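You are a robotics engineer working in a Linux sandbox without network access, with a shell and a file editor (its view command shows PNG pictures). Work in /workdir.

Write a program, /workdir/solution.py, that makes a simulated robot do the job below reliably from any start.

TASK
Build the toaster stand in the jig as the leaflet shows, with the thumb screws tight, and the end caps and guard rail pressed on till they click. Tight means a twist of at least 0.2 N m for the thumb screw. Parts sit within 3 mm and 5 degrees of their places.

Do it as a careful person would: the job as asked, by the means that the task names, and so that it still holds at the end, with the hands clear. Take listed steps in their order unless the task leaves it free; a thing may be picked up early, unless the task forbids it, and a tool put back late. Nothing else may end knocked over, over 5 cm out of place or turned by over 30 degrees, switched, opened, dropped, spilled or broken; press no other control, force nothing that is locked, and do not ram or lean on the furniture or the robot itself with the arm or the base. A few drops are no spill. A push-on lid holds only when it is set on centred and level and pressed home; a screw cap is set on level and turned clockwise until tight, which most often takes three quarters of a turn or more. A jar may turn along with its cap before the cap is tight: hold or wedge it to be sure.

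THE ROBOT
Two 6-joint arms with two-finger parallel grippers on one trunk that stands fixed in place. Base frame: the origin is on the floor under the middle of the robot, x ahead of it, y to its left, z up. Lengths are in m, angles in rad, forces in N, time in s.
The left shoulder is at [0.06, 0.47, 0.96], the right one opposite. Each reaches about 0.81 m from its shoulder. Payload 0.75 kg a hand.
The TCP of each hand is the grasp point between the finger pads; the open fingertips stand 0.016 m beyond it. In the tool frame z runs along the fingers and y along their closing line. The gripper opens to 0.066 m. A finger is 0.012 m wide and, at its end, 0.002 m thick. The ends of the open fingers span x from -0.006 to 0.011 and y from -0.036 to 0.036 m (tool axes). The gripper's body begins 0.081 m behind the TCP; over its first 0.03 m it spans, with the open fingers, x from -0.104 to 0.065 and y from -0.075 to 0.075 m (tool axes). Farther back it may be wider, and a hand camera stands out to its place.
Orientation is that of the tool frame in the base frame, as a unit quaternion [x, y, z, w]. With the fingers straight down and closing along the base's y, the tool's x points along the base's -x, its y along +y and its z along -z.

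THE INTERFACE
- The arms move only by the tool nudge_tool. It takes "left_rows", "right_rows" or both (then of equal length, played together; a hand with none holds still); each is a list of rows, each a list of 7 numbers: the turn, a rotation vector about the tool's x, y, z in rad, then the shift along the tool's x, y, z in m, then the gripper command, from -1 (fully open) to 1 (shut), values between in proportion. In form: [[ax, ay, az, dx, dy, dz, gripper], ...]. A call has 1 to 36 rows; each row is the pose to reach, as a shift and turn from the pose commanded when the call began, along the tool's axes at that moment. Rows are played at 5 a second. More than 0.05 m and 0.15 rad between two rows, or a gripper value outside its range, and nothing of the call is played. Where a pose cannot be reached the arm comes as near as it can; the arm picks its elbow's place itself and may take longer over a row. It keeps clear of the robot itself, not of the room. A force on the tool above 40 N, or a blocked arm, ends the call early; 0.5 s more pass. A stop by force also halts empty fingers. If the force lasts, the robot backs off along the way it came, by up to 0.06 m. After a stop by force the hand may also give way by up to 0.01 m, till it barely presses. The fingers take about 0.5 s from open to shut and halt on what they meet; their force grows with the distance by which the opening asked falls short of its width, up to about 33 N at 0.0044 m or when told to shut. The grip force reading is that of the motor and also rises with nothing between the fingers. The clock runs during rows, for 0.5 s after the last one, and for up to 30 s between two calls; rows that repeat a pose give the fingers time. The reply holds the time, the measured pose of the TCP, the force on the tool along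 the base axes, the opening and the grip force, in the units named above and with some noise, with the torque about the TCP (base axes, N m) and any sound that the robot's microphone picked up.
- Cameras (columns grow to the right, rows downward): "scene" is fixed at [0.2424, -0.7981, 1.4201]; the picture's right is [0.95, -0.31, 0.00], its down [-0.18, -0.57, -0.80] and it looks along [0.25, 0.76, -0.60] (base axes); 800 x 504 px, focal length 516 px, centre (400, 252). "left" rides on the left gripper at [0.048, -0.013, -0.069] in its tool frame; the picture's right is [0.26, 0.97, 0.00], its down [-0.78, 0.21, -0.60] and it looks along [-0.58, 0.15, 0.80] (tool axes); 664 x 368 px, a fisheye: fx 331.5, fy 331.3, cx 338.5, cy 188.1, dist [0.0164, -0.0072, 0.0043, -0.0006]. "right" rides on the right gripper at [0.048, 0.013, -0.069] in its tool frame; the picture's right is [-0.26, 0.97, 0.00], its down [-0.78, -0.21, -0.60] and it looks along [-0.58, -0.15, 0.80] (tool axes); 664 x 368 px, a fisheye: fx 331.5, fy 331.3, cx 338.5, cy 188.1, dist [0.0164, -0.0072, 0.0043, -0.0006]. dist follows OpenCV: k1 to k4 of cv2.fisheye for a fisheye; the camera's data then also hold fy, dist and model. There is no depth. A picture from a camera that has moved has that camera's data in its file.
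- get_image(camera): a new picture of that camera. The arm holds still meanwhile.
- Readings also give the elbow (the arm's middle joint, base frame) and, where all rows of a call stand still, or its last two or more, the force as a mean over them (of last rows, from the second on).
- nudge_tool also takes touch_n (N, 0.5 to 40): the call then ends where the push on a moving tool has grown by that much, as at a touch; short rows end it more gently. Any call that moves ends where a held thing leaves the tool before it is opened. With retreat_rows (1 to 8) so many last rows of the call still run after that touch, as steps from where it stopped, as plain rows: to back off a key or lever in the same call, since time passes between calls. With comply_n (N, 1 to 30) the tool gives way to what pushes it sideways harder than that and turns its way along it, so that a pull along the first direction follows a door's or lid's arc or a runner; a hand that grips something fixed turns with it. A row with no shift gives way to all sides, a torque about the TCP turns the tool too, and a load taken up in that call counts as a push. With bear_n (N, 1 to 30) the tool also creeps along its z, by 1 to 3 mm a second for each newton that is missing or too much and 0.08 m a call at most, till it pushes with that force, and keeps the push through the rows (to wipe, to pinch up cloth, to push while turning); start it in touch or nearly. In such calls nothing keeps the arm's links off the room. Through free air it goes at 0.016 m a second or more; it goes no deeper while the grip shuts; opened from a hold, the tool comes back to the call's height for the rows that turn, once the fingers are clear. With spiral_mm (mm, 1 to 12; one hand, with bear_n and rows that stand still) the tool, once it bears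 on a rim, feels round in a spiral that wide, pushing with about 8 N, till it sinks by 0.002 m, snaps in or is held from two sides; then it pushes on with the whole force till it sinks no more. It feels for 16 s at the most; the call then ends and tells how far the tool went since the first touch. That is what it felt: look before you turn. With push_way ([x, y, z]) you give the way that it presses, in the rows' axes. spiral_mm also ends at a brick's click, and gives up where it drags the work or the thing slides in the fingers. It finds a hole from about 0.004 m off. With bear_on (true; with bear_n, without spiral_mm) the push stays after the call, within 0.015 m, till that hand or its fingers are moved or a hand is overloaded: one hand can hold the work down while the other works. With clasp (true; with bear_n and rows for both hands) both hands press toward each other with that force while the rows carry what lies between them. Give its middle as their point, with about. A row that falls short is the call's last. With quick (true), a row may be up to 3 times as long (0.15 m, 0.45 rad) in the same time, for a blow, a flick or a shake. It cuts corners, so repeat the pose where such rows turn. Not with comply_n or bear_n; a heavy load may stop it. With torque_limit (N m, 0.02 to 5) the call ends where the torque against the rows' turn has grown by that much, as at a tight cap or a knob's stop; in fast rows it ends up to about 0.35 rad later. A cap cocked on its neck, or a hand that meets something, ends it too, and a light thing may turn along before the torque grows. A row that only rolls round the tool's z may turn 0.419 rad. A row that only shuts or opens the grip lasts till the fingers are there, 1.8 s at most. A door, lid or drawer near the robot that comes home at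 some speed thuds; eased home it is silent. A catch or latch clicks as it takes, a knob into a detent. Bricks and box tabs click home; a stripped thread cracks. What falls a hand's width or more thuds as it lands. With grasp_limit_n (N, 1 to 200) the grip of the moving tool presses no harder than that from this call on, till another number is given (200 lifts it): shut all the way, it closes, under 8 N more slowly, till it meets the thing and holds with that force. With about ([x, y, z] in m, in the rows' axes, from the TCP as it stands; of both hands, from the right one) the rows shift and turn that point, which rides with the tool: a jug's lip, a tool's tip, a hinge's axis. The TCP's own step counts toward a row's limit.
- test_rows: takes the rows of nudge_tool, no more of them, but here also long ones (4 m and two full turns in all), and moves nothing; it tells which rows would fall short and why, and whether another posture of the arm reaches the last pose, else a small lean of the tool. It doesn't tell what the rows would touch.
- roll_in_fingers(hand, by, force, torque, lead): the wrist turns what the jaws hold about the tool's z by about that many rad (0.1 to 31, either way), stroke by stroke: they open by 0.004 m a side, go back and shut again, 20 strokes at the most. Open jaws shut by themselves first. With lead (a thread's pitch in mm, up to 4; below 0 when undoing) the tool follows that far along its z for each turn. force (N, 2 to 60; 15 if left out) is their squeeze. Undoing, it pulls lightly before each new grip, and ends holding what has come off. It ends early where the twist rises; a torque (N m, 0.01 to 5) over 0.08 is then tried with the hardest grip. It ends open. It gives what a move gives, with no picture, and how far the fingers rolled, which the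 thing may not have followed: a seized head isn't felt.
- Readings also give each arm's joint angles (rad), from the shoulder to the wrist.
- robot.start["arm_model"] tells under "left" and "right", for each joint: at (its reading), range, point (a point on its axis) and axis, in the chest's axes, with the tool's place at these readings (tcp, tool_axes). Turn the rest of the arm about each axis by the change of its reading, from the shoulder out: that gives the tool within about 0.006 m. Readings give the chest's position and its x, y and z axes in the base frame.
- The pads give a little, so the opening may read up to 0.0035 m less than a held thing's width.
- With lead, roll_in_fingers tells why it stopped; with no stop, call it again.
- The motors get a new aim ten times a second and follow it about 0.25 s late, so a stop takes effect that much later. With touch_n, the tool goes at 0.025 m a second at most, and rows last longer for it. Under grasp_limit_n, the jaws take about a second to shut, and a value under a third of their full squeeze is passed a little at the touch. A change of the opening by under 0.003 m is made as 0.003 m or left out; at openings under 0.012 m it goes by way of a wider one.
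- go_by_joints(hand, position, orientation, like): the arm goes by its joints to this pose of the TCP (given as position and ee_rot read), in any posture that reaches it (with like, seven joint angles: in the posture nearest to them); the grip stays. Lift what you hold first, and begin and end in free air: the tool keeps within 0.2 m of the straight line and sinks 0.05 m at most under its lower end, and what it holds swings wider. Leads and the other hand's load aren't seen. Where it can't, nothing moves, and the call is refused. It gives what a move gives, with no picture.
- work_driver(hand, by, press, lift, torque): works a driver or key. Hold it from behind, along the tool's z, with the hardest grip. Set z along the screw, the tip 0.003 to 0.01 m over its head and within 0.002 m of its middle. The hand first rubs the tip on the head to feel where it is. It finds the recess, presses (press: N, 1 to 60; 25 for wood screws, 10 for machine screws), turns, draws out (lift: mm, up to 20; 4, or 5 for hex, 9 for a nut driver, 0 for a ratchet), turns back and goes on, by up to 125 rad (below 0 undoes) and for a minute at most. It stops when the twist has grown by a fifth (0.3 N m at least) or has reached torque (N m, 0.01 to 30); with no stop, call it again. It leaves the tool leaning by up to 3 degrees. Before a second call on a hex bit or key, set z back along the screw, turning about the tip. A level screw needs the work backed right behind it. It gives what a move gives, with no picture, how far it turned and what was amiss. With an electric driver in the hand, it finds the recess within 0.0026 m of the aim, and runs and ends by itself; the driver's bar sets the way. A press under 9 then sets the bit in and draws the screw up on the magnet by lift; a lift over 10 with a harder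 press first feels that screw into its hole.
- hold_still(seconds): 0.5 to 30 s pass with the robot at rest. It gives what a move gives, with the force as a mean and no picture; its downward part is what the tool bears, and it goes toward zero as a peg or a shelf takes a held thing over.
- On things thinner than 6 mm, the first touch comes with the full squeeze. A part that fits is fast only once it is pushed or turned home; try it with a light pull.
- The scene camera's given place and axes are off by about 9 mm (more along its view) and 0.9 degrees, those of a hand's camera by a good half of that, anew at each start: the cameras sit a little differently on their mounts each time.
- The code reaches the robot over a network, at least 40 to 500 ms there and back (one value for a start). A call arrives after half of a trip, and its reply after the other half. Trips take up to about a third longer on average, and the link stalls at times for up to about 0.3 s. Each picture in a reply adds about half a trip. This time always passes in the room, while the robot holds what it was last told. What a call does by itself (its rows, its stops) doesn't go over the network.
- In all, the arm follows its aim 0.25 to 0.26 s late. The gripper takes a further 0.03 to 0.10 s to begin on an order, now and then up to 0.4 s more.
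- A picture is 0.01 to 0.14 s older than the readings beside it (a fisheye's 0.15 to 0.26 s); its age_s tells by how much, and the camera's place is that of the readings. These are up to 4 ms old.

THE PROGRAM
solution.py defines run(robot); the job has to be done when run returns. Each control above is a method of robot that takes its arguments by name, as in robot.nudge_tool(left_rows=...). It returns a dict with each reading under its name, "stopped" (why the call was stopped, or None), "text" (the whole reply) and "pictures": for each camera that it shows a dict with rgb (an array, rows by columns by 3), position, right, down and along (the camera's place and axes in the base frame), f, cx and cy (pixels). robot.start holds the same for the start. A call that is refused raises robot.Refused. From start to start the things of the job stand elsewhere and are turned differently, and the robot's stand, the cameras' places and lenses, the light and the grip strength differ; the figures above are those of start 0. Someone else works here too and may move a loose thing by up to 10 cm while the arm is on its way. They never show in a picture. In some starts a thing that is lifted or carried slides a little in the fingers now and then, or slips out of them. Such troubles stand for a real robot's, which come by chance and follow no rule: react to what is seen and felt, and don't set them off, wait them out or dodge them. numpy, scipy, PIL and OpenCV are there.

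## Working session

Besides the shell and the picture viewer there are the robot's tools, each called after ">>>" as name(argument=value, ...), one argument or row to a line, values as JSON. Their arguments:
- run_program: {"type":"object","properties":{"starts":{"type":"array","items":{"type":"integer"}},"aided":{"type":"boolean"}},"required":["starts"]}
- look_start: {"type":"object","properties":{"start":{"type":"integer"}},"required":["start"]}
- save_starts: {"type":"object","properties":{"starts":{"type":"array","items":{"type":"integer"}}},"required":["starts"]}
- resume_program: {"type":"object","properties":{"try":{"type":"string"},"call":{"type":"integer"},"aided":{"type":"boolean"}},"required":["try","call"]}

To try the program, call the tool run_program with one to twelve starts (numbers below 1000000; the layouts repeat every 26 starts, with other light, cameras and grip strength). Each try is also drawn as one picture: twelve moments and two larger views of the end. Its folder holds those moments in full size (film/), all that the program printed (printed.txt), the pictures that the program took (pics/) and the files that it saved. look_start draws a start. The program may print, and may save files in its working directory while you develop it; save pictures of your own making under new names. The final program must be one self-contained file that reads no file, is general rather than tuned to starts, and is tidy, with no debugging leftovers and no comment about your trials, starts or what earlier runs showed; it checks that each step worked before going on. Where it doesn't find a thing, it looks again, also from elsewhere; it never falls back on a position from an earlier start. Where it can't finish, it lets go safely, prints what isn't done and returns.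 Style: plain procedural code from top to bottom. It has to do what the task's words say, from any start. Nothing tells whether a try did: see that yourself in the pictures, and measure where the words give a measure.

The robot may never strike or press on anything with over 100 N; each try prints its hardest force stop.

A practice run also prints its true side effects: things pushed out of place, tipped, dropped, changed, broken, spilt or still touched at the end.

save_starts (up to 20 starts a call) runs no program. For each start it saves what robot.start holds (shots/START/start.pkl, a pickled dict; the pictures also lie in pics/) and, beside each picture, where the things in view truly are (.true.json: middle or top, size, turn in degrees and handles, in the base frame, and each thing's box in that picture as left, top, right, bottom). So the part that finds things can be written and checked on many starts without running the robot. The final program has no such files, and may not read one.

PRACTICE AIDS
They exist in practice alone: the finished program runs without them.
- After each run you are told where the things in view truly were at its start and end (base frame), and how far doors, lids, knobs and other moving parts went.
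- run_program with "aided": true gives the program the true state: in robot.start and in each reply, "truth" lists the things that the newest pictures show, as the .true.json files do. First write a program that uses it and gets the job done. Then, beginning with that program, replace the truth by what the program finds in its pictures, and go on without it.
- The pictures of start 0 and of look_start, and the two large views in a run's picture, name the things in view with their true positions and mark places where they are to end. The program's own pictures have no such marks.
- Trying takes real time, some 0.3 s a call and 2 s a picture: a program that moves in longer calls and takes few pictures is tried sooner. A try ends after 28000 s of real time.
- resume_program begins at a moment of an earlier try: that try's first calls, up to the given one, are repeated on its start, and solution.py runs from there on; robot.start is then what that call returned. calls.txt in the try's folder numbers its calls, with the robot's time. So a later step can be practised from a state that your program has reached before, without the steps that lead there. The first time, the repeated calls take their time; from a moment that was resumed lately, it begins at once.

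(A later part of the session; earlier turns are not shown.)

View /workdir/v/c.png

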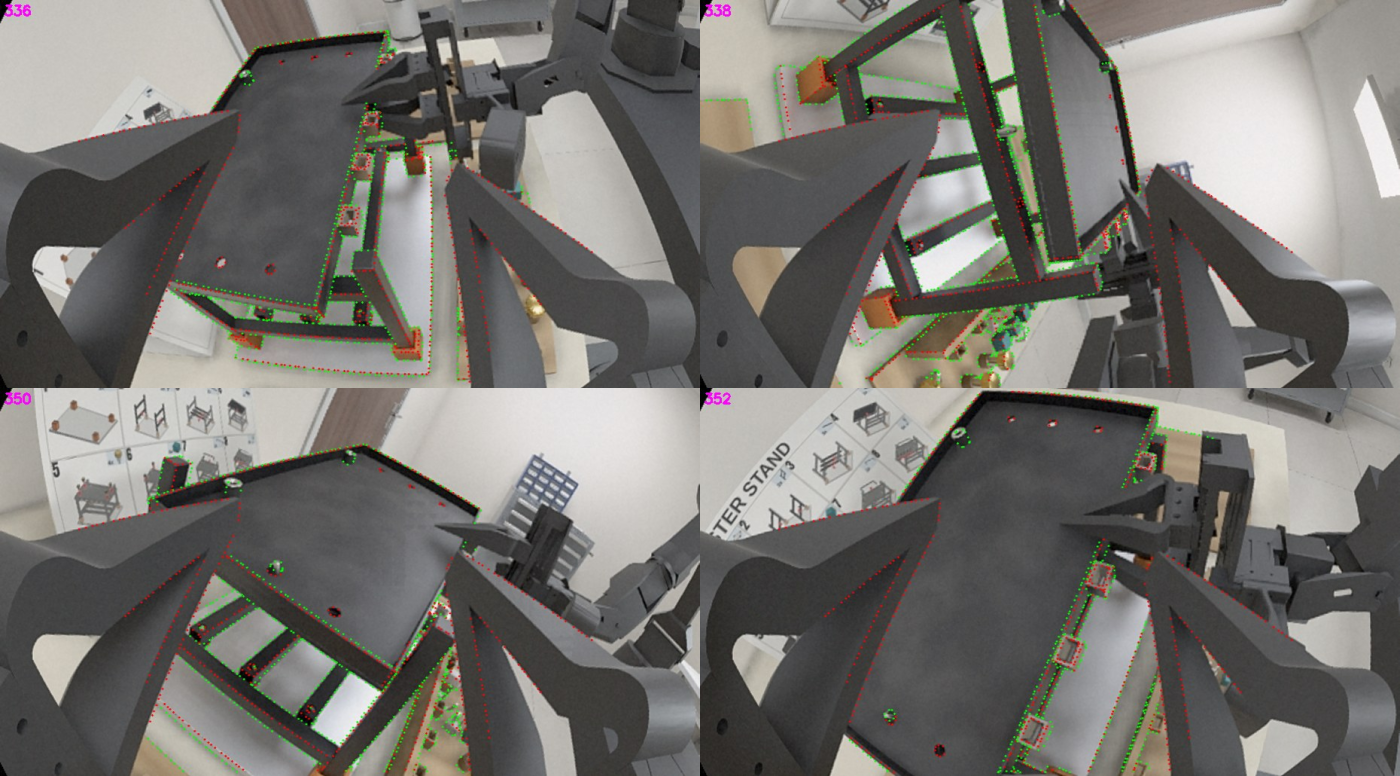

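```bash
cd /workdir; for r in 034_start89 034_start91 034_start93 035_start99 035_start100 035_start102 035_start96 035_start101 035_start98 038_start116 038_start120 038_start122 038_start123 038_start124 038_start127 038_start129 038_start114; do echo == $r; awk '/PLAN shelf . (hand over|direct)/{f=1} /CK screw/{f=0} f' runs/$r/log.txt | grep -E 'PLAN|held [0-9]|sink|bring|TROUBLE' | sed -E 's/^([0-9]+) [0-9]+\/[0-9]+//' | awk '/PLAN.*direct/{d=1} d||/PLAN/' | head -12 | sed -E 's/ shelf [0-9]//g' | tr '\n' ';' | cut -c1-520; echo; done
```

```text
== 034_start89
 PLAN hand over 9.96 l t15 az-2 m9 [-97  -1  23] -> r t33 az47 m9 [-84 -27   9]  0; PLAN hand over 10.11 l t65 az-76 m5 [-97   0  23] -> r t40 az50 m9 [-84 -33   9]  0; PLAN direct 2.82 r t39 az51 m5 [-82 -34   8] -> r t88 az15 m9 [-82 -34   8]; held 0.69 685.0 [1.8 0.2 -1.2 1.1 -1.3 3.7] op 14.9; bring 0.74 -0.64; sink 6.00 is 6.19 0.57 14.9; sink -2.00 is 2.29 1.19 14.9; sink -3.00 is 2.82 2.52 14.9;

== 034_start91
 PLAN hand over 9.61 l t15 az-1 m9 [-97  -1  23] -> r t35 az50 m9 [-84 -33   9]  0; PLAN hand over 10.15 l t66 az-74 m5 [-97  -1  24] -> r t39 az35 m9 [-83 -35   9]  0; PLAN direct 2.98 r t36 az36 m5 [-82 -35   7] -> r t82 az0 m9 [-82 -35   7]; held 0.83 681.0 [7.7 -1.2 -0.0 0.1 -3.6 4.0] op 13.2; bring 2.25 -4.35; bring 1.27 -2.51; bring 1.37 1.18; bring 1.66 -0.99; bring 0.44 0.02; sink 6.00 is 3.73 1.48 13.2; sink -2.00 is 1.08 1.56 13.2; sink -3.00 is 1.81 1.52 13.4;

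== 034_start93
 PLAN hand over 9.90 l t20 az0 m9 [-97   0  24] -> r t33 az18 m9 [-83 -35   9]  0; PLAN hand over 9.41 l t66 az-67 m5 [-97   0  25] -> r t30 az25 m9 [-83 -35   9]  0; PLAN hand over 8.29 l t70 az-103 m5 [-97   0  25] -> r t42 az22 m9 [-83 -35   9]  0; PLAN hand over 8.06 l t59 az-108 m5 [-97   0  25] -> r t40 az24 m9 [-83 -35   9]  0; PLAN hand over 7.62 l t57 az-113 m5 [-97   0  25] -> r t43 az19 m9 [-83 -35   9]  0; PLAN direct 2.88 r t41 az19 m5 [-92 -36   8] -> r t89 az-1 m9 [-92 -36   8]; held 0.85 740.0 [0.3 

== 035_start99
 PLAN hand over 9.74 l t15 az-2 m9 [-97  -1  23] -> r t34 az43 m9 [-84 -33   9]  0; PLAN hand over 10.03 l t65 az-75 m5 [-97  -1  23] -> r t41 az47 m9 [-84 -33   9]  0; PLAN direct 2.76 r t40 az48 m5 [-84 -33   7] -> r t88 az15 m9 [-84 -33   7]; held 0.80 705.0 [1.8 -0.6 -0.9 -1.2 -2.2 4.5] op 14.3; bring 3.79 -5.35; bring 2.45 3.55; bring 1.20 0.21; sink 6.00 is 4.55 1.87 13.5; sink -2.00 is 1.73 0.59 13.5; sink -3.00 is 2.02 0.62 13.5; held 0.86 651.0 [3.8 1.4 -1.9 -2.0 -2.4 3.0] op 13.5; bring 2.69 1.54;

== 035_start100
 PLAN hand over 9.64 l t25 az-1 m9 [-97   1  24] -> r t34 az22 m9 [-83 -35   9]  0; PLAN hand over 9.43 l t67 az-63 m5 [-97   0  24] -> r t31 az27 m9 [-83 -29   9]  0; PLAN direct 2.95 r t29 az27 m5 [-81 -28   7] -> r t82 az0 m9 [-81 -28   7]; held 0.74 580.0 [7.5 -1.0 -0.3 2.2 -3.2 1.3] op 13.0; bring 1.37 -1.18; bring 0.66 1.48; sink 6.00 is 9.19 1.20 13.0; sink -2.00 is 3.11 2.29 13.0; sink -3.00 is 1.81 1.04 13.0;

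== 035_start102
 PLAN hand over 9.71 l t20 az-0 m9 [-97   0  24] -> r t37 az52 m9 [-84 -27   9]  0; PLAN hand over 9.37 l t65 az-68 m5 [-97   0  25] -> r t41 az46 m9 [-84 -33   9]  0; PLAN direct 3.25 r t38 az49 m5 [-84 -33   7] -> r t88 az15 m9 [-84 -33   7]; held 0.77 575.0 [1.8 -1.0 -1.6 -0.5 -2.2 2.4] op 14.6; bring 1.99 -0.86; bring 0.24 -3.69; bring 0.40 -0.37; sink 6.00 is 7.89 0.71 14.4; sink -2.00 is 2.70 1.66 14.6; sink -3.00 is 3.04 2.22 14.6;

== 035_start96
 PLAN hand over 9.92 l t15 az-4 m9 [-97  -1  23] -> r t40 az43 m9 [-84 -33   9]  0; PLAN hand over 9.52 l t65 az-77 m5 [-97  -1  23] -> r t36 az49 m9 [-84 -33   9]  0; PLAN direct 2.92 r t34 az50 m5 [-83 -33   7] -> r t84 az15 m9 [-83 -33   7]; held 0.80 577.0 [6.5 0.1 -2.3 -1.5 -3.3 4.5] op 13.7; bring 0.68 -1.39; sink 6.00 is 9.72 0.71 13.7; sink -2.00 is 3.04 1.31 13.7; sink -3.00 is 3.34 1.27 13.7;

== 035_start101
 PLAN hand over 9.43 l t15 az-1 m9 [-97  -1  23] -> r t36 az43 m9 [-84 -33   9]  0; PLAN hand over 9.83 l t65 az-74 m5 [-97  -2  24] -> r t32 az47 m9 [-84 -33   9]  0; PLAN direct 3.06 r t29 az48 m5 [-82 -33   7] -> r t84 az15 m9 [-82 -33   7]; held 0.81 545.0 [5.6 -0.1 -2.8 -1.2 -3.3 0.4] op 13.5; bring 4.53 -10.8; bring 2.33 -3.53; bring 0.91 4.73; bring 1.27 4.85; bring 2.33 4.92; sink 6.00 is 7.70 0.66 13.5; sink -2.00 is 2.67 0.74 13.2; sink -3.00 is 2.61 1.05 13.2;

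== 035_start98
 PLAN hand over 9.14 l t25 az-0 m9 [-97   1  24] -> r t34 az21 m9 [-83 -35   9]  0; PLAN hand over 8.70 l t67 az-63 m5 [-97   0  25] -> r t34 az21 m9 [-83 -35   9]  0; PLAN direct 3.01 r t34 az23 m5 [-81 -35   6] -> r t82 az1 m9 [-81 -35   6]; held 0.77 651.0 [8.2 0.2 -0.2 -0.8 -3.6 -0.1] op 11.6; bring 3.94 4.22; bring 1.99 4.29; bring 1.11 2.05; bring 1.44 1.91; sink 6.00 is 4.51 0.90 11.6; sink -2.00 is 1.98 1.12 11.6; sink -3.00 is 2.34 1.31 11.6;

== 038_start116
 PLAN hand over 10.18 l t25 az-1 m9 [-97   1  24] -> r t16 az4 m9 [-83 -29   9]  0; PLAN hand over 9.30 l t67 az-63 m5 [-97   1  24] -> r t12 az3 m9 [-83 -29   9]  0; PLAN direct 3.18 r t11 az-3 m5 [-81 -28   6] -> r t79 az0 m9 [-81 -28   6]; held 0.77 617.0 [11.1 0.1 0.3 2.5 -4.7 3.1] op 12.8; bring 6.06 -8.98; bring 4.03 -4.72; bring 1.70 6.45; bring 1.92 6.52; bring 1.46 3.65; sink 6.00 is 7.83 1.32 12.6; sink -2.00 is 2.16 1.56 12.6; sink -3.00 is 2.00 1.82 12.6;

== 038_start120
 PLAN hand over 11.09 l t25 az-1 m9 [-97   1  24] -> r t19 az14 m9 [-83 -29   9]  0; PLAN hand over 9.73 l t66 az-63 m5 [-97   0  24] -> r t14 az27 m9 [-83 -29   9]  0; PLAN direct 5.98 r t13 az25 m5 [-83 -30   7] -> r t81 az5 m9 [-83 -30   7]; held 0.79 708.0 [8.3 5.1 -0.5 2.9 -3.5 0.7] op 13.5; bring 3.87 -8.88; bring 2.55 -4.61; bring 1.61 -1.93; bring 0.71 0.05; sink 6.00 is 5.44 3.40 13.2; sink -2.00 is 1.40 1.71 13.2; sink -3.00 is 1.77 1.54 13.2;

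== 038_start122
 PLAN hand over 10.35 l t10 az-4 m9 [-97  -1  24] -> r t25 az56 m9 [-84 -33   9]  0; PLAN hand over 9.97 l t65 az-83 m5 [-97  -2  25] -> r t20 az48 m9 [-84 -33   9]  0; PLAN direct 2.95 r t20 az49 m5 [-83 -33   7] -> r t83 az17 m9 [-83 -33   7]; held 0.82 783.0 [7.2 1.5 -3.2 0.2 -4.0 5.1] op 13.7; bring 1.51 -2.91; bring 1.01 -0.07; sink 6.00 is 9.09 0.98 13.7; sink -2.00 is 2.03 0.86 13.7; sink -3.00 is 2.61 1.19 14.1;

== 038_start123
 PLAN hand over 9.93 l t25 az-1 m9 [-97   1  24] -> r t18 az31 m9 [-83 -29   9]  0; PLAN hand over 9.67 l t67 az-63 m5 [-97   1  24] -> r t19 az19 m9 [-83 -35   9]  0; PLAN direct 3.29 r t17 az19 m5 [-81 -35   7] -> r t82 az4 m9 [-81 -35   7]; held 0.79 677.0 [7.3 3.8 -0.3 1.2 -3.6 3.7] op 12.9; bring 4.07 -8.51; bring 2.49 -5.59; bring 1.10 -2.45; bring 1.96 8.22; bring 2.08 5.93; sink 6.00 is 6.19 1.28 12.6; sink -2.00 is 1.01 0.74 12.6; sink -3.00 is 1.21 1.10 12.6;

== 038_start124
 PLAN hand over 10.07 l t20 az-1 m9 [-97   0  24] -> r t23 az23 m9 [-83 -29   9]  0; PLAN hand over 10.03 l t65 az-69 m5 [-97   0  24] -> r t20 az13 m9 [-83 -35   9]  0; PLAN direct 3.32 r t18 az12 m5 [-80 -34   7] -> r t82 az3 m9 [-80 -34   7]; held 0.85 745.0 [7.6 3.0 -0.9 2.4 -3.4 1.0] op 13.0; bring 4.52 -9.26; bring 1.69 -4.13; bring 1.61 3.75; bring 1.76 4.36; bring 1.56 4.40; sink 6.00 is 6.22 1.45 12.6; sink -2.00 is 1.93 1.20 12.6; sink -3.00 is 2.05 1.30 12.6;

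== 038_start127
 PLAN hand over 10.00 l t15 az-2 m9 [-97  -1  23] -> r t20 az51 m9 [-84 -33   9]  0; PLAN hand over 9.91 l t66 az-75 m5 [-97   0  24] -> r t20 az51 m9 [-84 -33   9]  0; PLAN direct 2.97 r t17 az55 m5 [-83 -34   7] -> r t83 az16 m9 [-83 -34   7]; held 0.78 791.0 [7.2 0.8 -2.9 -0.5 -3.6 5.5] op 13.8; bring 1.32 -8.87; bring 1.56 -4.41; bring 3.35 4.45; bring 1.21 3.12; bring 1.22 3.31; sink 6.00 is 3.22 1.11 13.8; sink -2.00 is 2.46 0.68 13.8; sink -3.00 is 3.14 0.66 13.8;

== 038_start129
 PLAN hand over 10.56 l t15 az1 m9 [-97  -1  23] -> r t16 az63 m9 [-84 -33   9]  0; PLAN hand over 10.36 l t65 az-74 m5 [-97  -2  23] -> r t16 az58 m9 [-84 -33   9]  0; PLAN direct 3.19 r t14 az62 m5 [-82 -33   7] -> r t82 az16 m9 [-82 -33   7]; held 0.69 481.0 [8.3 0.2 -2.9 0.0 -4.2 6.6] op 13.3; bring 4.29 -8.03; bring 0.87 3.23; bring 1.01 3.18; bring 2.43 0.97; bring 1.46 1.26; sink 6.00 is 5.91 0.82 13.5; sink -2.00 is 2.29 1.62 13.5; sink -3.00 is 2.21 1.91 13.5;

== 038_start114
 PLAN hand over 9.88 l t15 az-1 m9 [-97  -1  23] -> r t19 az7 m9 [-82  33   9]  0; PLAN hand over 9.85 l t65 az-74 m5 [-97   0  24] -> r t12 az10 m9 [-82  39   9]  0; PLAN direct 2.98 r t11 az3 m5 [-80  38   7] -> r t81 az-21 m9 [-80  38   7]; held 0.74 655.0 [8.9 -5.5 3.9 -1.7 -3.9 3.5] op 13.3; TROUBLE things are not where they were; PLAN direct 1.48 r t83 az-20 m5 [-80  37   7] -> r t82 az-26 m9 [-80  37   7]; held 0.68 603.0 [8.5 -10.5 4.3 -3.1 -4.4 2.3] op 12.9; bring 5.37 -14.9; bring 4.29 -13.0; bring 2.74 -
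```

```bash
cd /workdir; cat src/g_move.py src/d_arms.py
```

```text
# ---------------------------------------------------------------- moving
# A joint sags under weight and trails its aim by a band of friction; the aims allow for both.

SAG = np.array([0, 2.4, 2.5, 12, 4, 0]) * 1e-3
SOFTNESS = np.array([10, 5, 6, 30, 15, 30]) * 1e-3
BAND, BAND_PER_WEIGHT = np.array([2, 4.5, 6, 2.5, 3, 2.8]) * 1e-3, np.array([0, 1.2, 0, 0, 0, 0]) * 1e-3


class Trouble(Exception):
    """A step has not gone as planned."""


def grip_for(opening):
    return float(np.clip(1 - opening / 0.033, -1, 1))


def torques_from(links, force, point):
    return (np.cross(point[..., None, :] - links.points, force[..., None, :]) * links.axes).sum(-1)


def sag_and_band(arm, q):
    links = chain(arm, q, arm.shoulder)
    own = weight_torques(links, 0.0)
    load = 0 * own
    if arm.held:
        middle = (links.tool @ arm.held.pose @ np.append(arm.held.form.centre, 1))[..., :3]
        load = torques_from(links, -9.81 * load_of(arm) * Z, middle)
    return SAG * own + SOFTNESS * load, BAND + BAND_PER_WEIGHT * np.abs(own + load)


def aims_for(arm, path):
    sags, bands = sag_and_band(arm, np.vstack([arm.q, path]))
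    lead, before, aims = np.clip(arm.aim + sags[0] - arm.q, -bands[0], bands[0]), arm.q, []
    for q, sag, band in zip(path, sags[1:], bands[1:]):
        lead, before = np.clip(lead + 25 * (q - before), -band, band), q
        aims.append(q - sag + lead)
    return np.array(aims)


def paced(arm, corners, speed=1.0, wary=False):
    """Joint angles row by row along straight pieces, starting and ending gently; if wary, slower near things."""
    fine = np.vstack([corners[0]] + [joint_line(a, b, 0.002) for a, b in zip(corners, corners[1:])])
    if wary:
        speed = speed * np.clip(np.repeat(arm_gap(arm, fine[1::8]), 8)[:len(fine) - 1] / FAR, 0.3, 1)
    tools = chain(arm, fine, arm.shoulder).tool
    shifts = np.linalg.norm(np.diff(tools[:, :3, 3], axis=0), axis=1)
    turns = np.linalg.norm(rotvec_of(tools[1:, :3, :3] @ np.swapaxes(tools[:-1, :3, :3], 1, 2)), axis=1)
    effort = np.maximum.reduce([shifts / 0.04, turns / 0.11, np.abs(np.diff(fine, axis=0)).max(1) / 0.18]) / speed
    effort = np.concatenate([[0], np.cumsum(effort + 1e-9)])
    pace = np.ones(int(effort[-1]) + 2)
    pace[[0, -1]] = 0.5
    at = np.cumsum(pace) / pace.sum() * effort[-1]
    return np.column_stack([np.interp(at, effort, joint) for joint in fine.T])


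def rows_to(arm, aims, quick):
    """Rows for the first aims that fit into one call, and the aims that are left; long steps are halved."""
    aims, most = np.vstack([arm.aim, aims]), 2.5 if quick else 1
    for _ in range(6):
        tools = chain(arm, aims, arm.shoulder).tool
        steps = inverse(tools[:-1]) @ tools[1:]
        long = np.linalg.norm(steps[:, :3, 3], axis=1) > 0.048 * most
        long |= np.linalg.norm(rotvec_of(steps[:, :3, :3]), axis=1) > 0.135 * most
        if not long.any():
            break
        at = np.nonzero(long)[0]
        aims = np.insert(aims, at + 1, (aims[at] + aims[at + 1]) / 2, 0)
    local = inverse(tools[0]) @ tools[1:37]
    rows = np.column_stack([rotvec_of(local[:, :3, :3]), local[:, :3, 3], np.full(len(local), arm.grip)])
    rows = rows[np.cumsum(np.linalg.norm(rows[:, :3], axis=1) > 2.2) == 0]
    return rows, aims[1:len(rows) + 1], aims[len(rows) + 1:]


def play(arm, aims, free=True, **options):
    """Send the aims. After a move through free air, where the joints came to rest shows what the aim truly is."""
    for _ in range(20):
        rows, sent, aims = rows_to(arm, aims, options.get("quick"))
        expected = arm.q
        for aim, sag, band in zip(sent, *sag_and_band(arm, sent)):
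            expected = np.clip(expected, aim + sag - band, aim + sag + band)
        try:
            reply = world.robot.nudge_tool(**{arm.name + "_rows": rows.tolist()}, **options)
        except world.robot.Refused as refusal:
            raise Trouble(f"a move was refused: {refusal}") from None
        take_reading(reply)
        world.clicks += any(line.startswith("heard") and ("snap" in line or "click" in line) for line in reply["text"].splitlines())
        arm.aim = arm.q.copy() if reply["stopped"] else sent[-1]
        if reply["stopped"]:
            break
        if not len(aims):
            arm.aim = arm.aim + 0.6 * free * (arm.q - expected)
            break
    for each in world.arms.values():
        if each.held and (each.opening < 0.3 * each.width - MM or each is arm and "left the tool" in str(reply["stopped"])):
            forget(each.held)
            each.held = None
            raise Trouble("it has slipped out of the fingers")
    return reply


def follow(arm, path, **options):
    aims = aims_for(arm, np.array(path))
    return play(arm, np.vstack([aims, aims[-1]]), **options)


def straight(A, B, pitch=0.004):
    """Poses on the straight way from one to another."""
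    step = step_between(A, B)
    count = int(max(norm(step[3:]), 0.15 * norm(step[:3])) / pitch) + 1
    return np.array([moved(A, step * (k + 1) / count) for k in range(count)])


def glide(arm, *poses, speed=0.4, start=None, **options):
    """Move the tool in straight lines through the poses; False if the move was stopped."""
    corners = [arm.pose if start is None else start, *poses]
    path = [paced(arm, readings_for(arm, [A, *straight(A, B)]), speed) for A, B in zip(corners, poses)]
    return not follow(arm, np.vstack(path), **options)["stopped"]


def set_grip(arm, grip):
    arm.grip = grip
    play(arm, np.array([arm.aim]), free=False)


def off_target(arm, target, points, way):
    """How far some points of the tool are from where the target wants them: across a way at most, and along it."""
    miss = carry(arm.pose, points) - carry(target, points)
    along = miss @ way
    return np.linalg.norm(miss - along[:, None] * way, axis=1).max(), along.mean()


def bring(arm, target, points, way, tolerance, tries=4):
    """Come to a pose along a way, again and again until some points of the tool are near enough to their places."""
    if off_target(arm, target, points, way)[0] > 0.025:
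        raise Trouble("things are not where they were")
    for attempt in range(tries):
        run_up = [shifted(target, -0.004 * way)] if attempt or abs(off_target(arm, target, points, way)[1]) < 0.003 else []
        if not glide(arm, *run_up, target):
            return False
        across, along = off_target(arm, target, points, way)
        trace("bring", across / MM, along / MM)  #D
        if across < tolerance * (1 + 0.2 * attempt) and abs(along) < 2 * MM:
            break
    return True


def travel(arm, q, tries=((0.025, 400),)):
    """Go to these joint angles clear of everything; each try names the room wanted and the patience in planning."""
    for wanted, patience in tries:
        corners = route(arm, q, wanted, patience)
        if corners is not None:
            return not follow(arm, paced(arm, [arm.q, *corners], 1 - load_of(arm), wary=True))["stopped"]
    trace("no route")  #D
    return False


# ---------------------------------------------------------------- the arms

LOW = np.array([-3.0, -1.7, 0.42, -2.6, 0.15, -3.0])
HIGH = np.array([3.0, 1.24, 3.05, 2.6, 2.16, 3.0])
UPPER_ARM = np.array([0.0596, 0, 0.3])
FOREARM, HAND_LENGTH = 0.3, 0.2


def spin(angle, axis):
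    """Turns by one or many angles about y (axis 1) or z (axis 2)."""
    R = np.zeros(np.shape(angle) + (3, 3))
    i, j = (axis + 1) % 3, (axis + 2) % 3
    R[..., axis, axis] = 1
    R[..., i, i] = R[..., j, j] = np.cos(angle)
    R[..., j, i] = np.sin(angle)
    R[..., i, j] = -np.sin(angle)
    return R


def chain(arm, q, shoulder):
    """The links of an arm for one or many sets of joint angles."""
    q = np.asarray(q)
    upper = spin(arm.sign * q[..., 0], 2) @ spin(q[..., 1], 1)
    fore = upper @ spin(q[..., 2], 1)
    bent = fore @ spin(arm.sign * q[..., 3], 2) @ spin(q[..., 4], 1)
    elbow = shoulder + upper @ UPPER_ARM
    wrist = elbow + FOREARM * fore[..., 2]
    tool = np.zeros(q.shape[:-1] + (4, 4))
    tool[..., :3, :3] = bent @ spin(arm.sign * q[..., 5], 2)
    tool[..., :3, 3] = wrist + HAND_LENGTH * bent[..., 2]
    tool[..., 3, 3] = 1
    axes = [arm.sign * Z + 0 * elbow, upper[..., 1], upper[..., 1], arm.sign * fore[..., 2], bent[..., 1],
            arm.sign * bent[..., 2]]
    points = [shoulder + 0 * elbow] * 2 + [elbow] + [wrist] * 3
    return Record(upper=upper, fore=fore, shoulder=shoulder, elbow=elbow, wrist=wrist, tool=tool,
                  axes=np.stack(axes, -2), points=np.stack(points, -2))


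def joint_rates(links):
    """How the tool turns and shifts with each joint."""
    return np.vstack([links.axes.T, np.cross(links.axes, links.tool[:3, 3] - links.points).T])


def joints_for(arm, T, shoulder):
    """Joint angles for one or many poses of the tool; a pose out of reach gets a negative elbow angle."""
    w = T[..., :3, 3] - HAND_LENGTH * T[..., :3, 2] - shoulder
    upper = norm(UPPER_ARM)
    cosine = ((w ** 2).sum(-1) - upper ** 2 - FOREARM ** 2) / (2 * upper * FOREARM)
    bend = np.arccos(np.clip(cosine, -1, 1))
    crook = np.arctan2(UPPER_ARM[0], UPPER_ARM[2])
    waist = np.arctan2(w[..., 1], w[..., 0])
    lean = np.arctan2(np.hypot(w[..., 0], w[..., 1]), w[..., 2]) - crook
    lean -= np.arctan2(FOREARM * np.sin(bend), upper + FOREARM * np.cos(bend))
    M = np.swapaxes(spin(waist, 2) @ spin(lean + bend + crook, 1), -1, -2) @ T[..., :3, :3]
    return np.stack([arm.sign * waist, lean, np.where(cosine > 1, 1 - cosine, bend + crook),
                     arm.sign * np.arctan2(M[..., 1, 2], M[..., 0, 2]), np.arccos(np.clip(M[..., 2, 2], -1, 1)),
                     arm.sign * np.arctan2(M[..., 2, 1], -M[..., 2, 0])], -1)


def weight_torques(links, load):
    """The torques that the links' weights and a load at the fingers put on the joints."""
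    along = links.tool[..., :3, 2]
    masses = [(1, 0.79, links.shoulder + 0.68 * (links.elbow - links.shoulder)),
              (2, 0.73, links.elbow + 0.63 * (links.wrist - links.elbow)),
              (4, 0.76, links.wrist + 0.09 * along), (4, load, links.tool[..., :3, 3])]
    total = 0
    for last, mass, centre in masses:
        lever = np.cross(centre[..., None, :] - links.points, -Z)
        total = total + 9.81 * mass * (lever * links.axes).sum(-1) * (np.arange(6) <= last)
    return total


# The errors of an arm: offsets of its joints, their give under weight, the shift of its shoulder,
# and a small turn and shift of the tool that fades and comes anew as the arm moves.
OFFSETS, GIVE, SHIFT, DRIFT = slice(0, 6), slice(6, 12), slice(12, 15), slice(15, 21)
DRIFT_SIZE = np.array([0.15 * DEG] * 3 + [0.7 * MM] * 3)
ERROR_SIZE = np.concatenate([np.array([1.2, 1, 1.2, 2.5, 2.5, 3]) * DEG, np.array([0, 0.1, 0.2, 0.3, 0.3, 0]) * DEG,
                             [7 * MM] * 3, DRIFT_SIZE])


def load_of(arm):
    return arm.held.mass * arm.borne if arm.held else 0.0


def joint_errors(arm, q):
    return arm.errors[OFFSETS] + arm.errors[GIVE] * weight_torques(chain(arm, q, arm.shoulder), load_of(arm))


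def true_shoulder(arm):
    return arm.shoulder + arm.errors[SHIFT]


def true_links(arm, q=None):
    """The links where they truly are at these readings of the joints, by default the present ones."""
    q = arm.q if q is None else q
    links = chain(arm, q + joint_errors(arm, q), true_shoulder(arm))
    links.tool[..., :3, :3] = turn(arm.errors[DRIFT][:3]) @ links.tool[..., :3, :3]
    links.tool[..., :3, 3] += arm.errors[DRIFT][3:]
    return links


def readings_for(arm, T):
    """The readings of the joints at which the tool truly has these poses."""
    T = np.array(T)
    T[..., :3, :3] = turn(-arm.errors[DRIFT][:3]) @ T[..., :3, :3]
    T[..., :3, 3] -= arm.errors[DRIFT][3:]
    q = joints_for(arm, T, true_shoulder(arm))
    return q - joint_errors(arm, q)


def leeway(q):
    """How far joint angles are from the nearest limit; negative beyond it."""
    return np.minimum(q - LOW, HIGH - q).min(-1)


def read_joints(arm, reading):
    """The joint angles, made sharper by the finer readings of the tool's pose."""
    q = np.delete(reading[arm.name + "_joint angles"], 2).astype(float)
    links = chain(arm, q, arm.shoulder)
    tool = pose(reading[arm.name + "_position"], Rotation.from_quat(reading[arm.name + "_ee_rot"]).as_matrix())
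    weight = np.array([1.0] * 3 + [7.0] * 3)
    rates = joint_rates(links) * weight[:, None]
    return q + np.linalg.solve(rates.T @ rates + np.eye(6), rates.T @ (weight * step_between(links.tool, tool)))
```

```bash
cd /workdir; cat src/e_world.py
```

```text
# ---------------------------------------------------------------- what is known of the room
# One Kalman filter holds the errors of the arms, the mounts of the cameras and the poses of the things.

world = Record(robot=None, reading=None, arms={}, cameras={}, bodies=[], things=[], walls=[], seats=[],
               spread=np.zeros((0, 0)), clicks=0, lost=[], hints=[], boldness=0)
MASSES = {"frame": 0.3, "brace": 0.1, "shelf": 0.5, "rail": 0.05}


def size_of(turn_deg, shift_mm):
    """Spread of a pose from its turns about and shifts along the base's axes."""
    return np.diag(np.concatenate([np.broadcast_to(turn_deg, 3) * DEG, np.broadcast_to(shift_mm, 3) * MM]) ** 2)


def enrol(body, spread):
    n = len(world.spread)
    body.slot = slice(n, n + len(spread))
    world.spread = np.pad(world.spread, (0, len(spread)))
    world.spread[body.slot, body.slot] = spread
    world.bodies.append(body)
    return body


def add_thing(kind, T, spread):
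    thing = Record(kind=kind, form=FORMS[kind], pose=T, parent=None, mass=MASSES.get(kind, 0.02), done=False, lodged=False,
                   raked=0, moves=0, combed=0, name=f"{kind} {len(world.bodies)}")
    world.things.append(thing)
    return enrol(thing, spread)


def forget(thing):
    """The thing is not where it was thought to be."""
    attach(thing, None)
    world.things = [other for other in world.things if other is not thing]
    world.lost.append(thing)


def things_of(kind):
    return [thing for thing in world.things if thing.kind == kind]


def place(body):
    """A body's pose in the base frame."""
    if body.kind == "hand":
        return body.pose
    return body.pose if body.parent is None else place(body.parent) @ body.pose


def rates_of(body):
    """How a body's pose in the base frame changes with the filter's state."""
    J = np.zeros((6, len(world.spread)))
    if body.kind == "hand":
        links = true_links(body)
        joints = joint_rates(links)
        J[:, body.slot] = np.hstack([joints, joints * weight_torques(links, load_of(body)), np.eye(6)[:, 3:], np.eye(6)])
    elif body.parent is None:
        J[:, body.slot] = np.eye(6)
    else:
        parent = place(body.parent)
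        J = step_at(parent[:3, 3], place(body)[:3, 3]) @ rates_of(body.parent)
        J[:, body.slot] = both(parent[:3, :3])
    return J


def rates_between(body, other):
    """How a body's pose changes with the state as seen from another body, in the base's axes."""
    return rates_of(body) - step_at(place(other)[:3, 3], place(body)[:3, 3]) @ rates_of(other)


def attach(thing, parent):
    """From now on the thing moves with this body, or with none."""
    T = place(thing)
    frame = np.eye(4) if parent is None else place(parent)
    change = np.eye(len(world.spread))
    change[thing.slot] = both(frame[:3, :3].T) @ (rates_of(thing) if parent is None else rates_between(thing, parent))
    world.spread = change @ world.spread @ change.T
    thing.pose, thing.parent = inverse(frame) @ T, parent


def loosen(thing, spread, about=None):
    """The thing may have moved by this much, about its origin or another point."""
    M = np.eye(6) if about is None else step_at(about, place(thing)[:3, 3])
    if thing.parent is not None:
        M = both(place(thing.parent)[:3, :3].T) @ M
    world.spread[thing.slot, thing.slot] += M @ spread @ M.T


def unsettle(thing, turn_deg, shift_mm):
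    """A thing at rest may have been pushed about a little."""
    tilt = 0.02 if thing.kind == "jig" or "tray" in thing.kind else 0.15
    loosen(thing, size_of((tilt * turn_deg, tilt * turn_deg, turn_deg), (shift_mm, shift_mm, tilt * shift_mm)),
           middle_of(thing.form, place(thing)))


def root_of(body):
    """The hand that holds a thing, or the thing on the table that bears it."""
    return body if body.kind == "hand" or body.parent is None else root_of(body.parent)


def in_hand(thing):
    return root_of(thing) if root_of(thing).kind == "hand" else None


def set_place(thing, T, spread, parent=None):
    """Forget what was known of the thing's pose and start from this one."""
    thing.pose, thing.parent = T if parent is None else inverse(place(parent)) @ T, parent
    world.spread[thing.slot, :] = world.spread[:, thing.slot] = 0
    loosen(thing, spread)


def correct(change):
    for body in world.bodies:
        if body.kind == "hand":
            body.errors = body.errors + change[body.slot]
            body.pose = true_links(body).tool
        else:
            body.pose = moved(body.pose, change[body.slot])


def learn(rates, miss, noise):
    """Take in that rates times the state's error is found to be the miss."""
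    shared = world.spread @ rates.T
    gain = shared @ np.linalg.inv(rates @ shared + noise)
    world.spread = world.spread - gain @ shared.T
    correct(gain @ miss)


def set_joints(arm, q):
    fade = np.exp(-norm((q - arm.q) * (1, 1, 0.7, 0.4, 0.4, 0.2)) / 0.6)
    drift = slice(arm.slot.start + DRIFT.start, arm.slot.stop)
    world.spread[drift, :] *= fade
    world.spread[:, drift] *= fade
    world.spread[drift, drift] += np.diag((1 - fade ** 2) * DRIFT_SIZE ** 2)
    arm.errors = np.append(arm.errors[:DRIFT.start], arm.errors[DRIFT] * fade)
    arm.q = q
    arm.pose = true_links(arm).tool


def take_reading(reading):
    world.reading = reading
    for arm in world.arms.values():
        set_joints(arm, read_joints(arm, reading))
        arm.opening = reading[arm.name + "_opening"]


def set_up(robot):
    start = robot.start
    world.robot, world.bodies, world.things, world.spread = robot, [], [], np.zeros((0, 0))
    for name, sign in zip(HANDS, SIDES):
        shoulder = np.round(np.add(start["chest position"], start["arm_model"][name]["point"][1]), 3)
        arm = Record(kind="hand", name=name, sign=sign, shoulder=shoulder, errors=np.zeros(len(ERROR_SIZE)), held=None,
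                     grip=-1.0)
        arm.q = arm.aim = read_joints(arm, start)
        world.arms[name] = enrol(arm, np.diag(ERROR_SIZE ** 2))
    take_reading(start)
    for name in (*HANDS, "scene"):
        T, arm = make_view(name, start["pictures"][name]).pose, world.arms.get(name)
        camera = Record(kind="camera", parent=arm, pose=T if arm is None else inverse(arm.pose) @ T)
        world.cameras[name] = enrol(camera, size_of(0.45, 4.5) if arm else size_of(0.8, 10))


def other_arm(arm):
    return world.arms[HANDS[arm.name == "left"]]


def finger_place(arm, side):
    return arm.pose @ pose((0, side * 0.4875 * arm.opening, 0))


def hulls_of(arm):
    links = true_links(arm)
    return [(FINGER_HULLS[side], finger_place(arm, side)) for side in SIDES] + [
        (FORMS["hand"], arm.pose), (FORMS["link"], pose(links.elbow, links.fore)),
        (FORMS["link"], pose(links.shoulder, axes_from(links.elbow - links.shoulder, links.upper[:, 1])))]


def arm_hulls():
    return gather([placed for arm in world.arms.values() for placed in hulls_of(arm)])


def thing_hulls(skip=None):
    return gather([(thing.form, place(thing)) for thing in world.things if thing is not skip])


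# ---------------------------------------------------------------- fitting shapes to pictures

def lay_on(views, form, T, spread, blockers):
    """Lay a shape on the edges of pictures, from a pose with a known spread.

    Gives the step from that pose, what the edges tell of it, how well they fit (0 to 1) and the points' count.
    """
    def outlines(step, spacing):
        pieces = blockers and joined(gather([(form, moved(T, step))]), blockers)
        lines = [outline(view, form, moved(T, step), pieces, view.hulls, spacing) for view in views]
        return [(view, line) for view, line in zip(views, lines) if len(line.index) > 5]

    step = np.zeros(6)
    seen = outlines(step, 4)
    if not seen:
        return step, np.zeros((6, 6)), 0.0, 0
    rates = np.vstack([line.rate for _, line in seen])
    doubt = np.sqrt(((rates @ spread) * rates).sum(1).mean())
    if doubt > 2.5:
        sparse = outlines(step, 4 * max(1, len(rates) / 150))
        step = search([(view, line, np.eye(6)) for view, line in sparse], spread, 3000 if doubt > 8 else 1200)
        seen = outlines(step, 4)
        if not seen:
            return step, np.zeros((6, 6)), 0.0, 0
        rates = np.vstack([line.rate for _, line in seen])
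    for view, line in seen:
        find_edges(view, line, 6)
    edges = Record(found=np.vstack([line.found for _, line in seen]),
                   strength=np.vstack([line.strength for _, line in seen]))
    begun = step
    for blur in (2.5, 2.5, 2, 2, 1.5, 1.5, 1, 1, 0.8, 0.8):
        aim, weight = pull_of(edges, rates @ (step - begun), min(blur, 0.8 + doubt))
        told = rates.T @ (rates * weight[:, None]) / (1 + blur ** 2)
        pull = rates.T @ (weight * (aim + rates @ begun)) / (1 + blur ** 2)
        step = spread @ np.linalg.solve(np.eye(6) + told @ spread, pull)
    rims = np.concatenate([line.rim for _, line in seen])
    return step, told, float(np.average(weight, weights=np.where(rims, 1, 0.4)) / 0.8), len(weight)


def refresh(view):
    """Place the view's camera and the arms as they were when it was taken, by what is known now."""
    for arm, (q, opening) in zip(world.arms.values(), view.arms):
        set_joints(arm, q)
        arm.opening = opening
    view.pose, view.hulls = place(world.cameras[view.camera]), arm_hulls()


def measure(view, body, form, T, blockers, least_fit=0.55):
    """Fit a shape that moves with a body to a picture, and take the result into the filter."""
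    camera = world.cameras[view.camera]
    refresh(view)
    if blockers is None:
        view.hulls = None
    rates = step_at(place(body)[:3, 3], T[:3, 3]) @ rates_between(body, camera)
    middle = carry(T, form.corners.mean(0))
    slack = 0.15 + 0.7 * norm(middle - view.pose[:3, 3])
    M = step_at(middle, T[:3, 3])
    shared = world.spread @ rates.T
    spread = rates @ shared + M @ size_of(slack * MM / np.ptp(form.corners, axis=0).max() / DEG, slack) @ M.T
    step, told, fit, count = lay_on([view], form, T, spread, blockers)
    if fit >= least_fit and count >= 12:
        world.spread = world.spread - shared @ told @ np.linalg.solve(np.eye(6) + spread @ told, shared.T)
        world.spread = (world.spread + world.spread.T) / 2
        correct(shared @ np.linalg.solve(spread, step))
    return fit, count


def measure_fingers(view):
    arm = world.arms[view.camera]
    for side in SIDES * 2:
        measure(view, arm, FINGER_LINES[side], finger_place(arm, side), None)
    refresh(view)


def shows(view, thing):
    fit, count = view.fits[thing.name]
    return fit >= 0.55 and count >= 12


def belies(view, thing):
    fit, count = view.fits[thing.name]
    return fit < 0.55 and count >= 12


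def measure_things(view, things):
    """Fit the things to a picture, the surest first."""
    for thing in sorted(things, key=lambda t: np.trace(world.spread[t.slot, t.slot][3:, 3:]) - 1e-9 * len(t.form.rank)):
        view.fits[thing.name] = measure(view, thing, thing.form, place(thing), thing_hulls(thing))
    refresh(view)


def fit_of_all(views, things):
    """How well some things have fitted some pictures; not a number if too little of them shows."""
    fits, counts = np.transpose([view.fits[thing.name] for view in views for thing in things])
    return fits @ counts / counts.sum() if counts.sum() > 120 else np.nan


def sights_of(views, root, group, spacing):
    pieces = thing_hulls()
    return [(view, outline(view, thing.form, place(thing), pieces, view.hulls, spacing), step_at(root.pose[:3, 3], place(thing)[:3, 3]))
            for view in views for thing in group]


def comb_round(views, root, group):
    """Put a thing, with what it bears, where the pictures show it best within a hand's breadth of its place."""
    T, options = root.pose, []
    for x, y, yaw in itertools.product(np.arange(-2, 3) * 0.042, np.arange(-2, 3) * 0.042, (0, -16, 16)):
        root.pose = shifted(turned(T, yaw * DEG * Z, middle_of(root.form, T)), (x, y, 0))
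        for size, count in ((1, 800), (0.25, 200)):
            spread = size_of((0.1, 0.1, 6 * size), (16 * size, 16 * size, 0.5))
            root.pose = moved(root.pose, search(sights_of(views, root, group, 12), spread, count))
        sights = sights_of(views, root, group, 6)
        options.append((sum(map_score(view, line, line.pixels[None], 2)[0] - 0.15 * len(line.index) for view, line, _ in sights), root.pose))
    root.pose = max(options, key=lambda option: option[0])[1]


def follow_up(view, root, group):
    """If a thing and what it bears fit a picture poorly, see whether they have been pushed aside or put elsewhere."""
    before, views = fit_of_all([view], group), [view]
    for far in (False, True) if before < 0.45 and root.combed < 4 else (False,) if before < 0.58 else ():
        if far and view.camera != "scene":
            views.append(picture_of("scene"))
            measure_things(views[1], group)
            if fit_of_all(views[1:], group) > 0.62:
                break
        spread, fits, states = world.spread.copy(), dict(view.fits), [dict(vars(body)) for body in world.bodies]
        if far:
            comb_round(views, root, group)
        unsettle(root, 2, 7)
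        for each, thing in itertools.product(views[::-1], sorted(group, key=lambda thing: -fits[thing.name][1])):
            measure_things(each, [thing])
        trace("follow up", root.name, far, before, fit_of_all(views, group), root.pose[:3, 3] / MM)  #D
        if fit_of_all(views, group) > max(before + 0.15, 0.68):
            break
        world.spread, view.fits = spread, fits
        for body, state in zip(world.bodies, states):
            vars(body).update(state)
        root.combed += far
        refresh(view)


def fit_near(thing, views, T, spread):
    """Lay a thing on pictures near a pose, without taking the result into the filter."""
    blockers = thing_hulls(thing)
    for scale in (1, 0.05):
        T = moved(T, lay_on(views, thing.form, T, scale * spread, blockers)[0])
    fits, counts = np.transpose([lay_on([view], thing.form, T, slack_of(thing, T, 0.4), blockers)[2:] for view in views])
    return Record(pose=T, fit=fits @ counts / max(counts.sum(), 12), count=counts.sum(), merit=(fits - 0.4) @ counts)


def slack_of(thing, T, shift_mm):
    """The spread of a pose in which a thing's ends may be off by so much."""
    M = step_at(middle_of(thing.form, T), T[:3, 3])
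    return M @ size_of(2 * shift_mm * MM / (thing.form.high - thing.form.low).max() / DEG, shift_mm) @ M.T


def picture_of(camera, reply=None):
    view = make_view(camera, (reply or world.robot.get_image(camera=camera))["pictures"][camera])
    view.arms = [(arm.q, arm.opening) for arm in world.arms.values()]
    refresh(view)
    return view


def look(camera, things=None):
    view, things = picture_of(camera), world.things if things is None else things
    measure_things(view, things)
    for root in things:
        if root.parent is None and root.kind not in SMALL:
            follow_up(view, root, [thing for thing in things if root_of(thing) is root])
    return view
```

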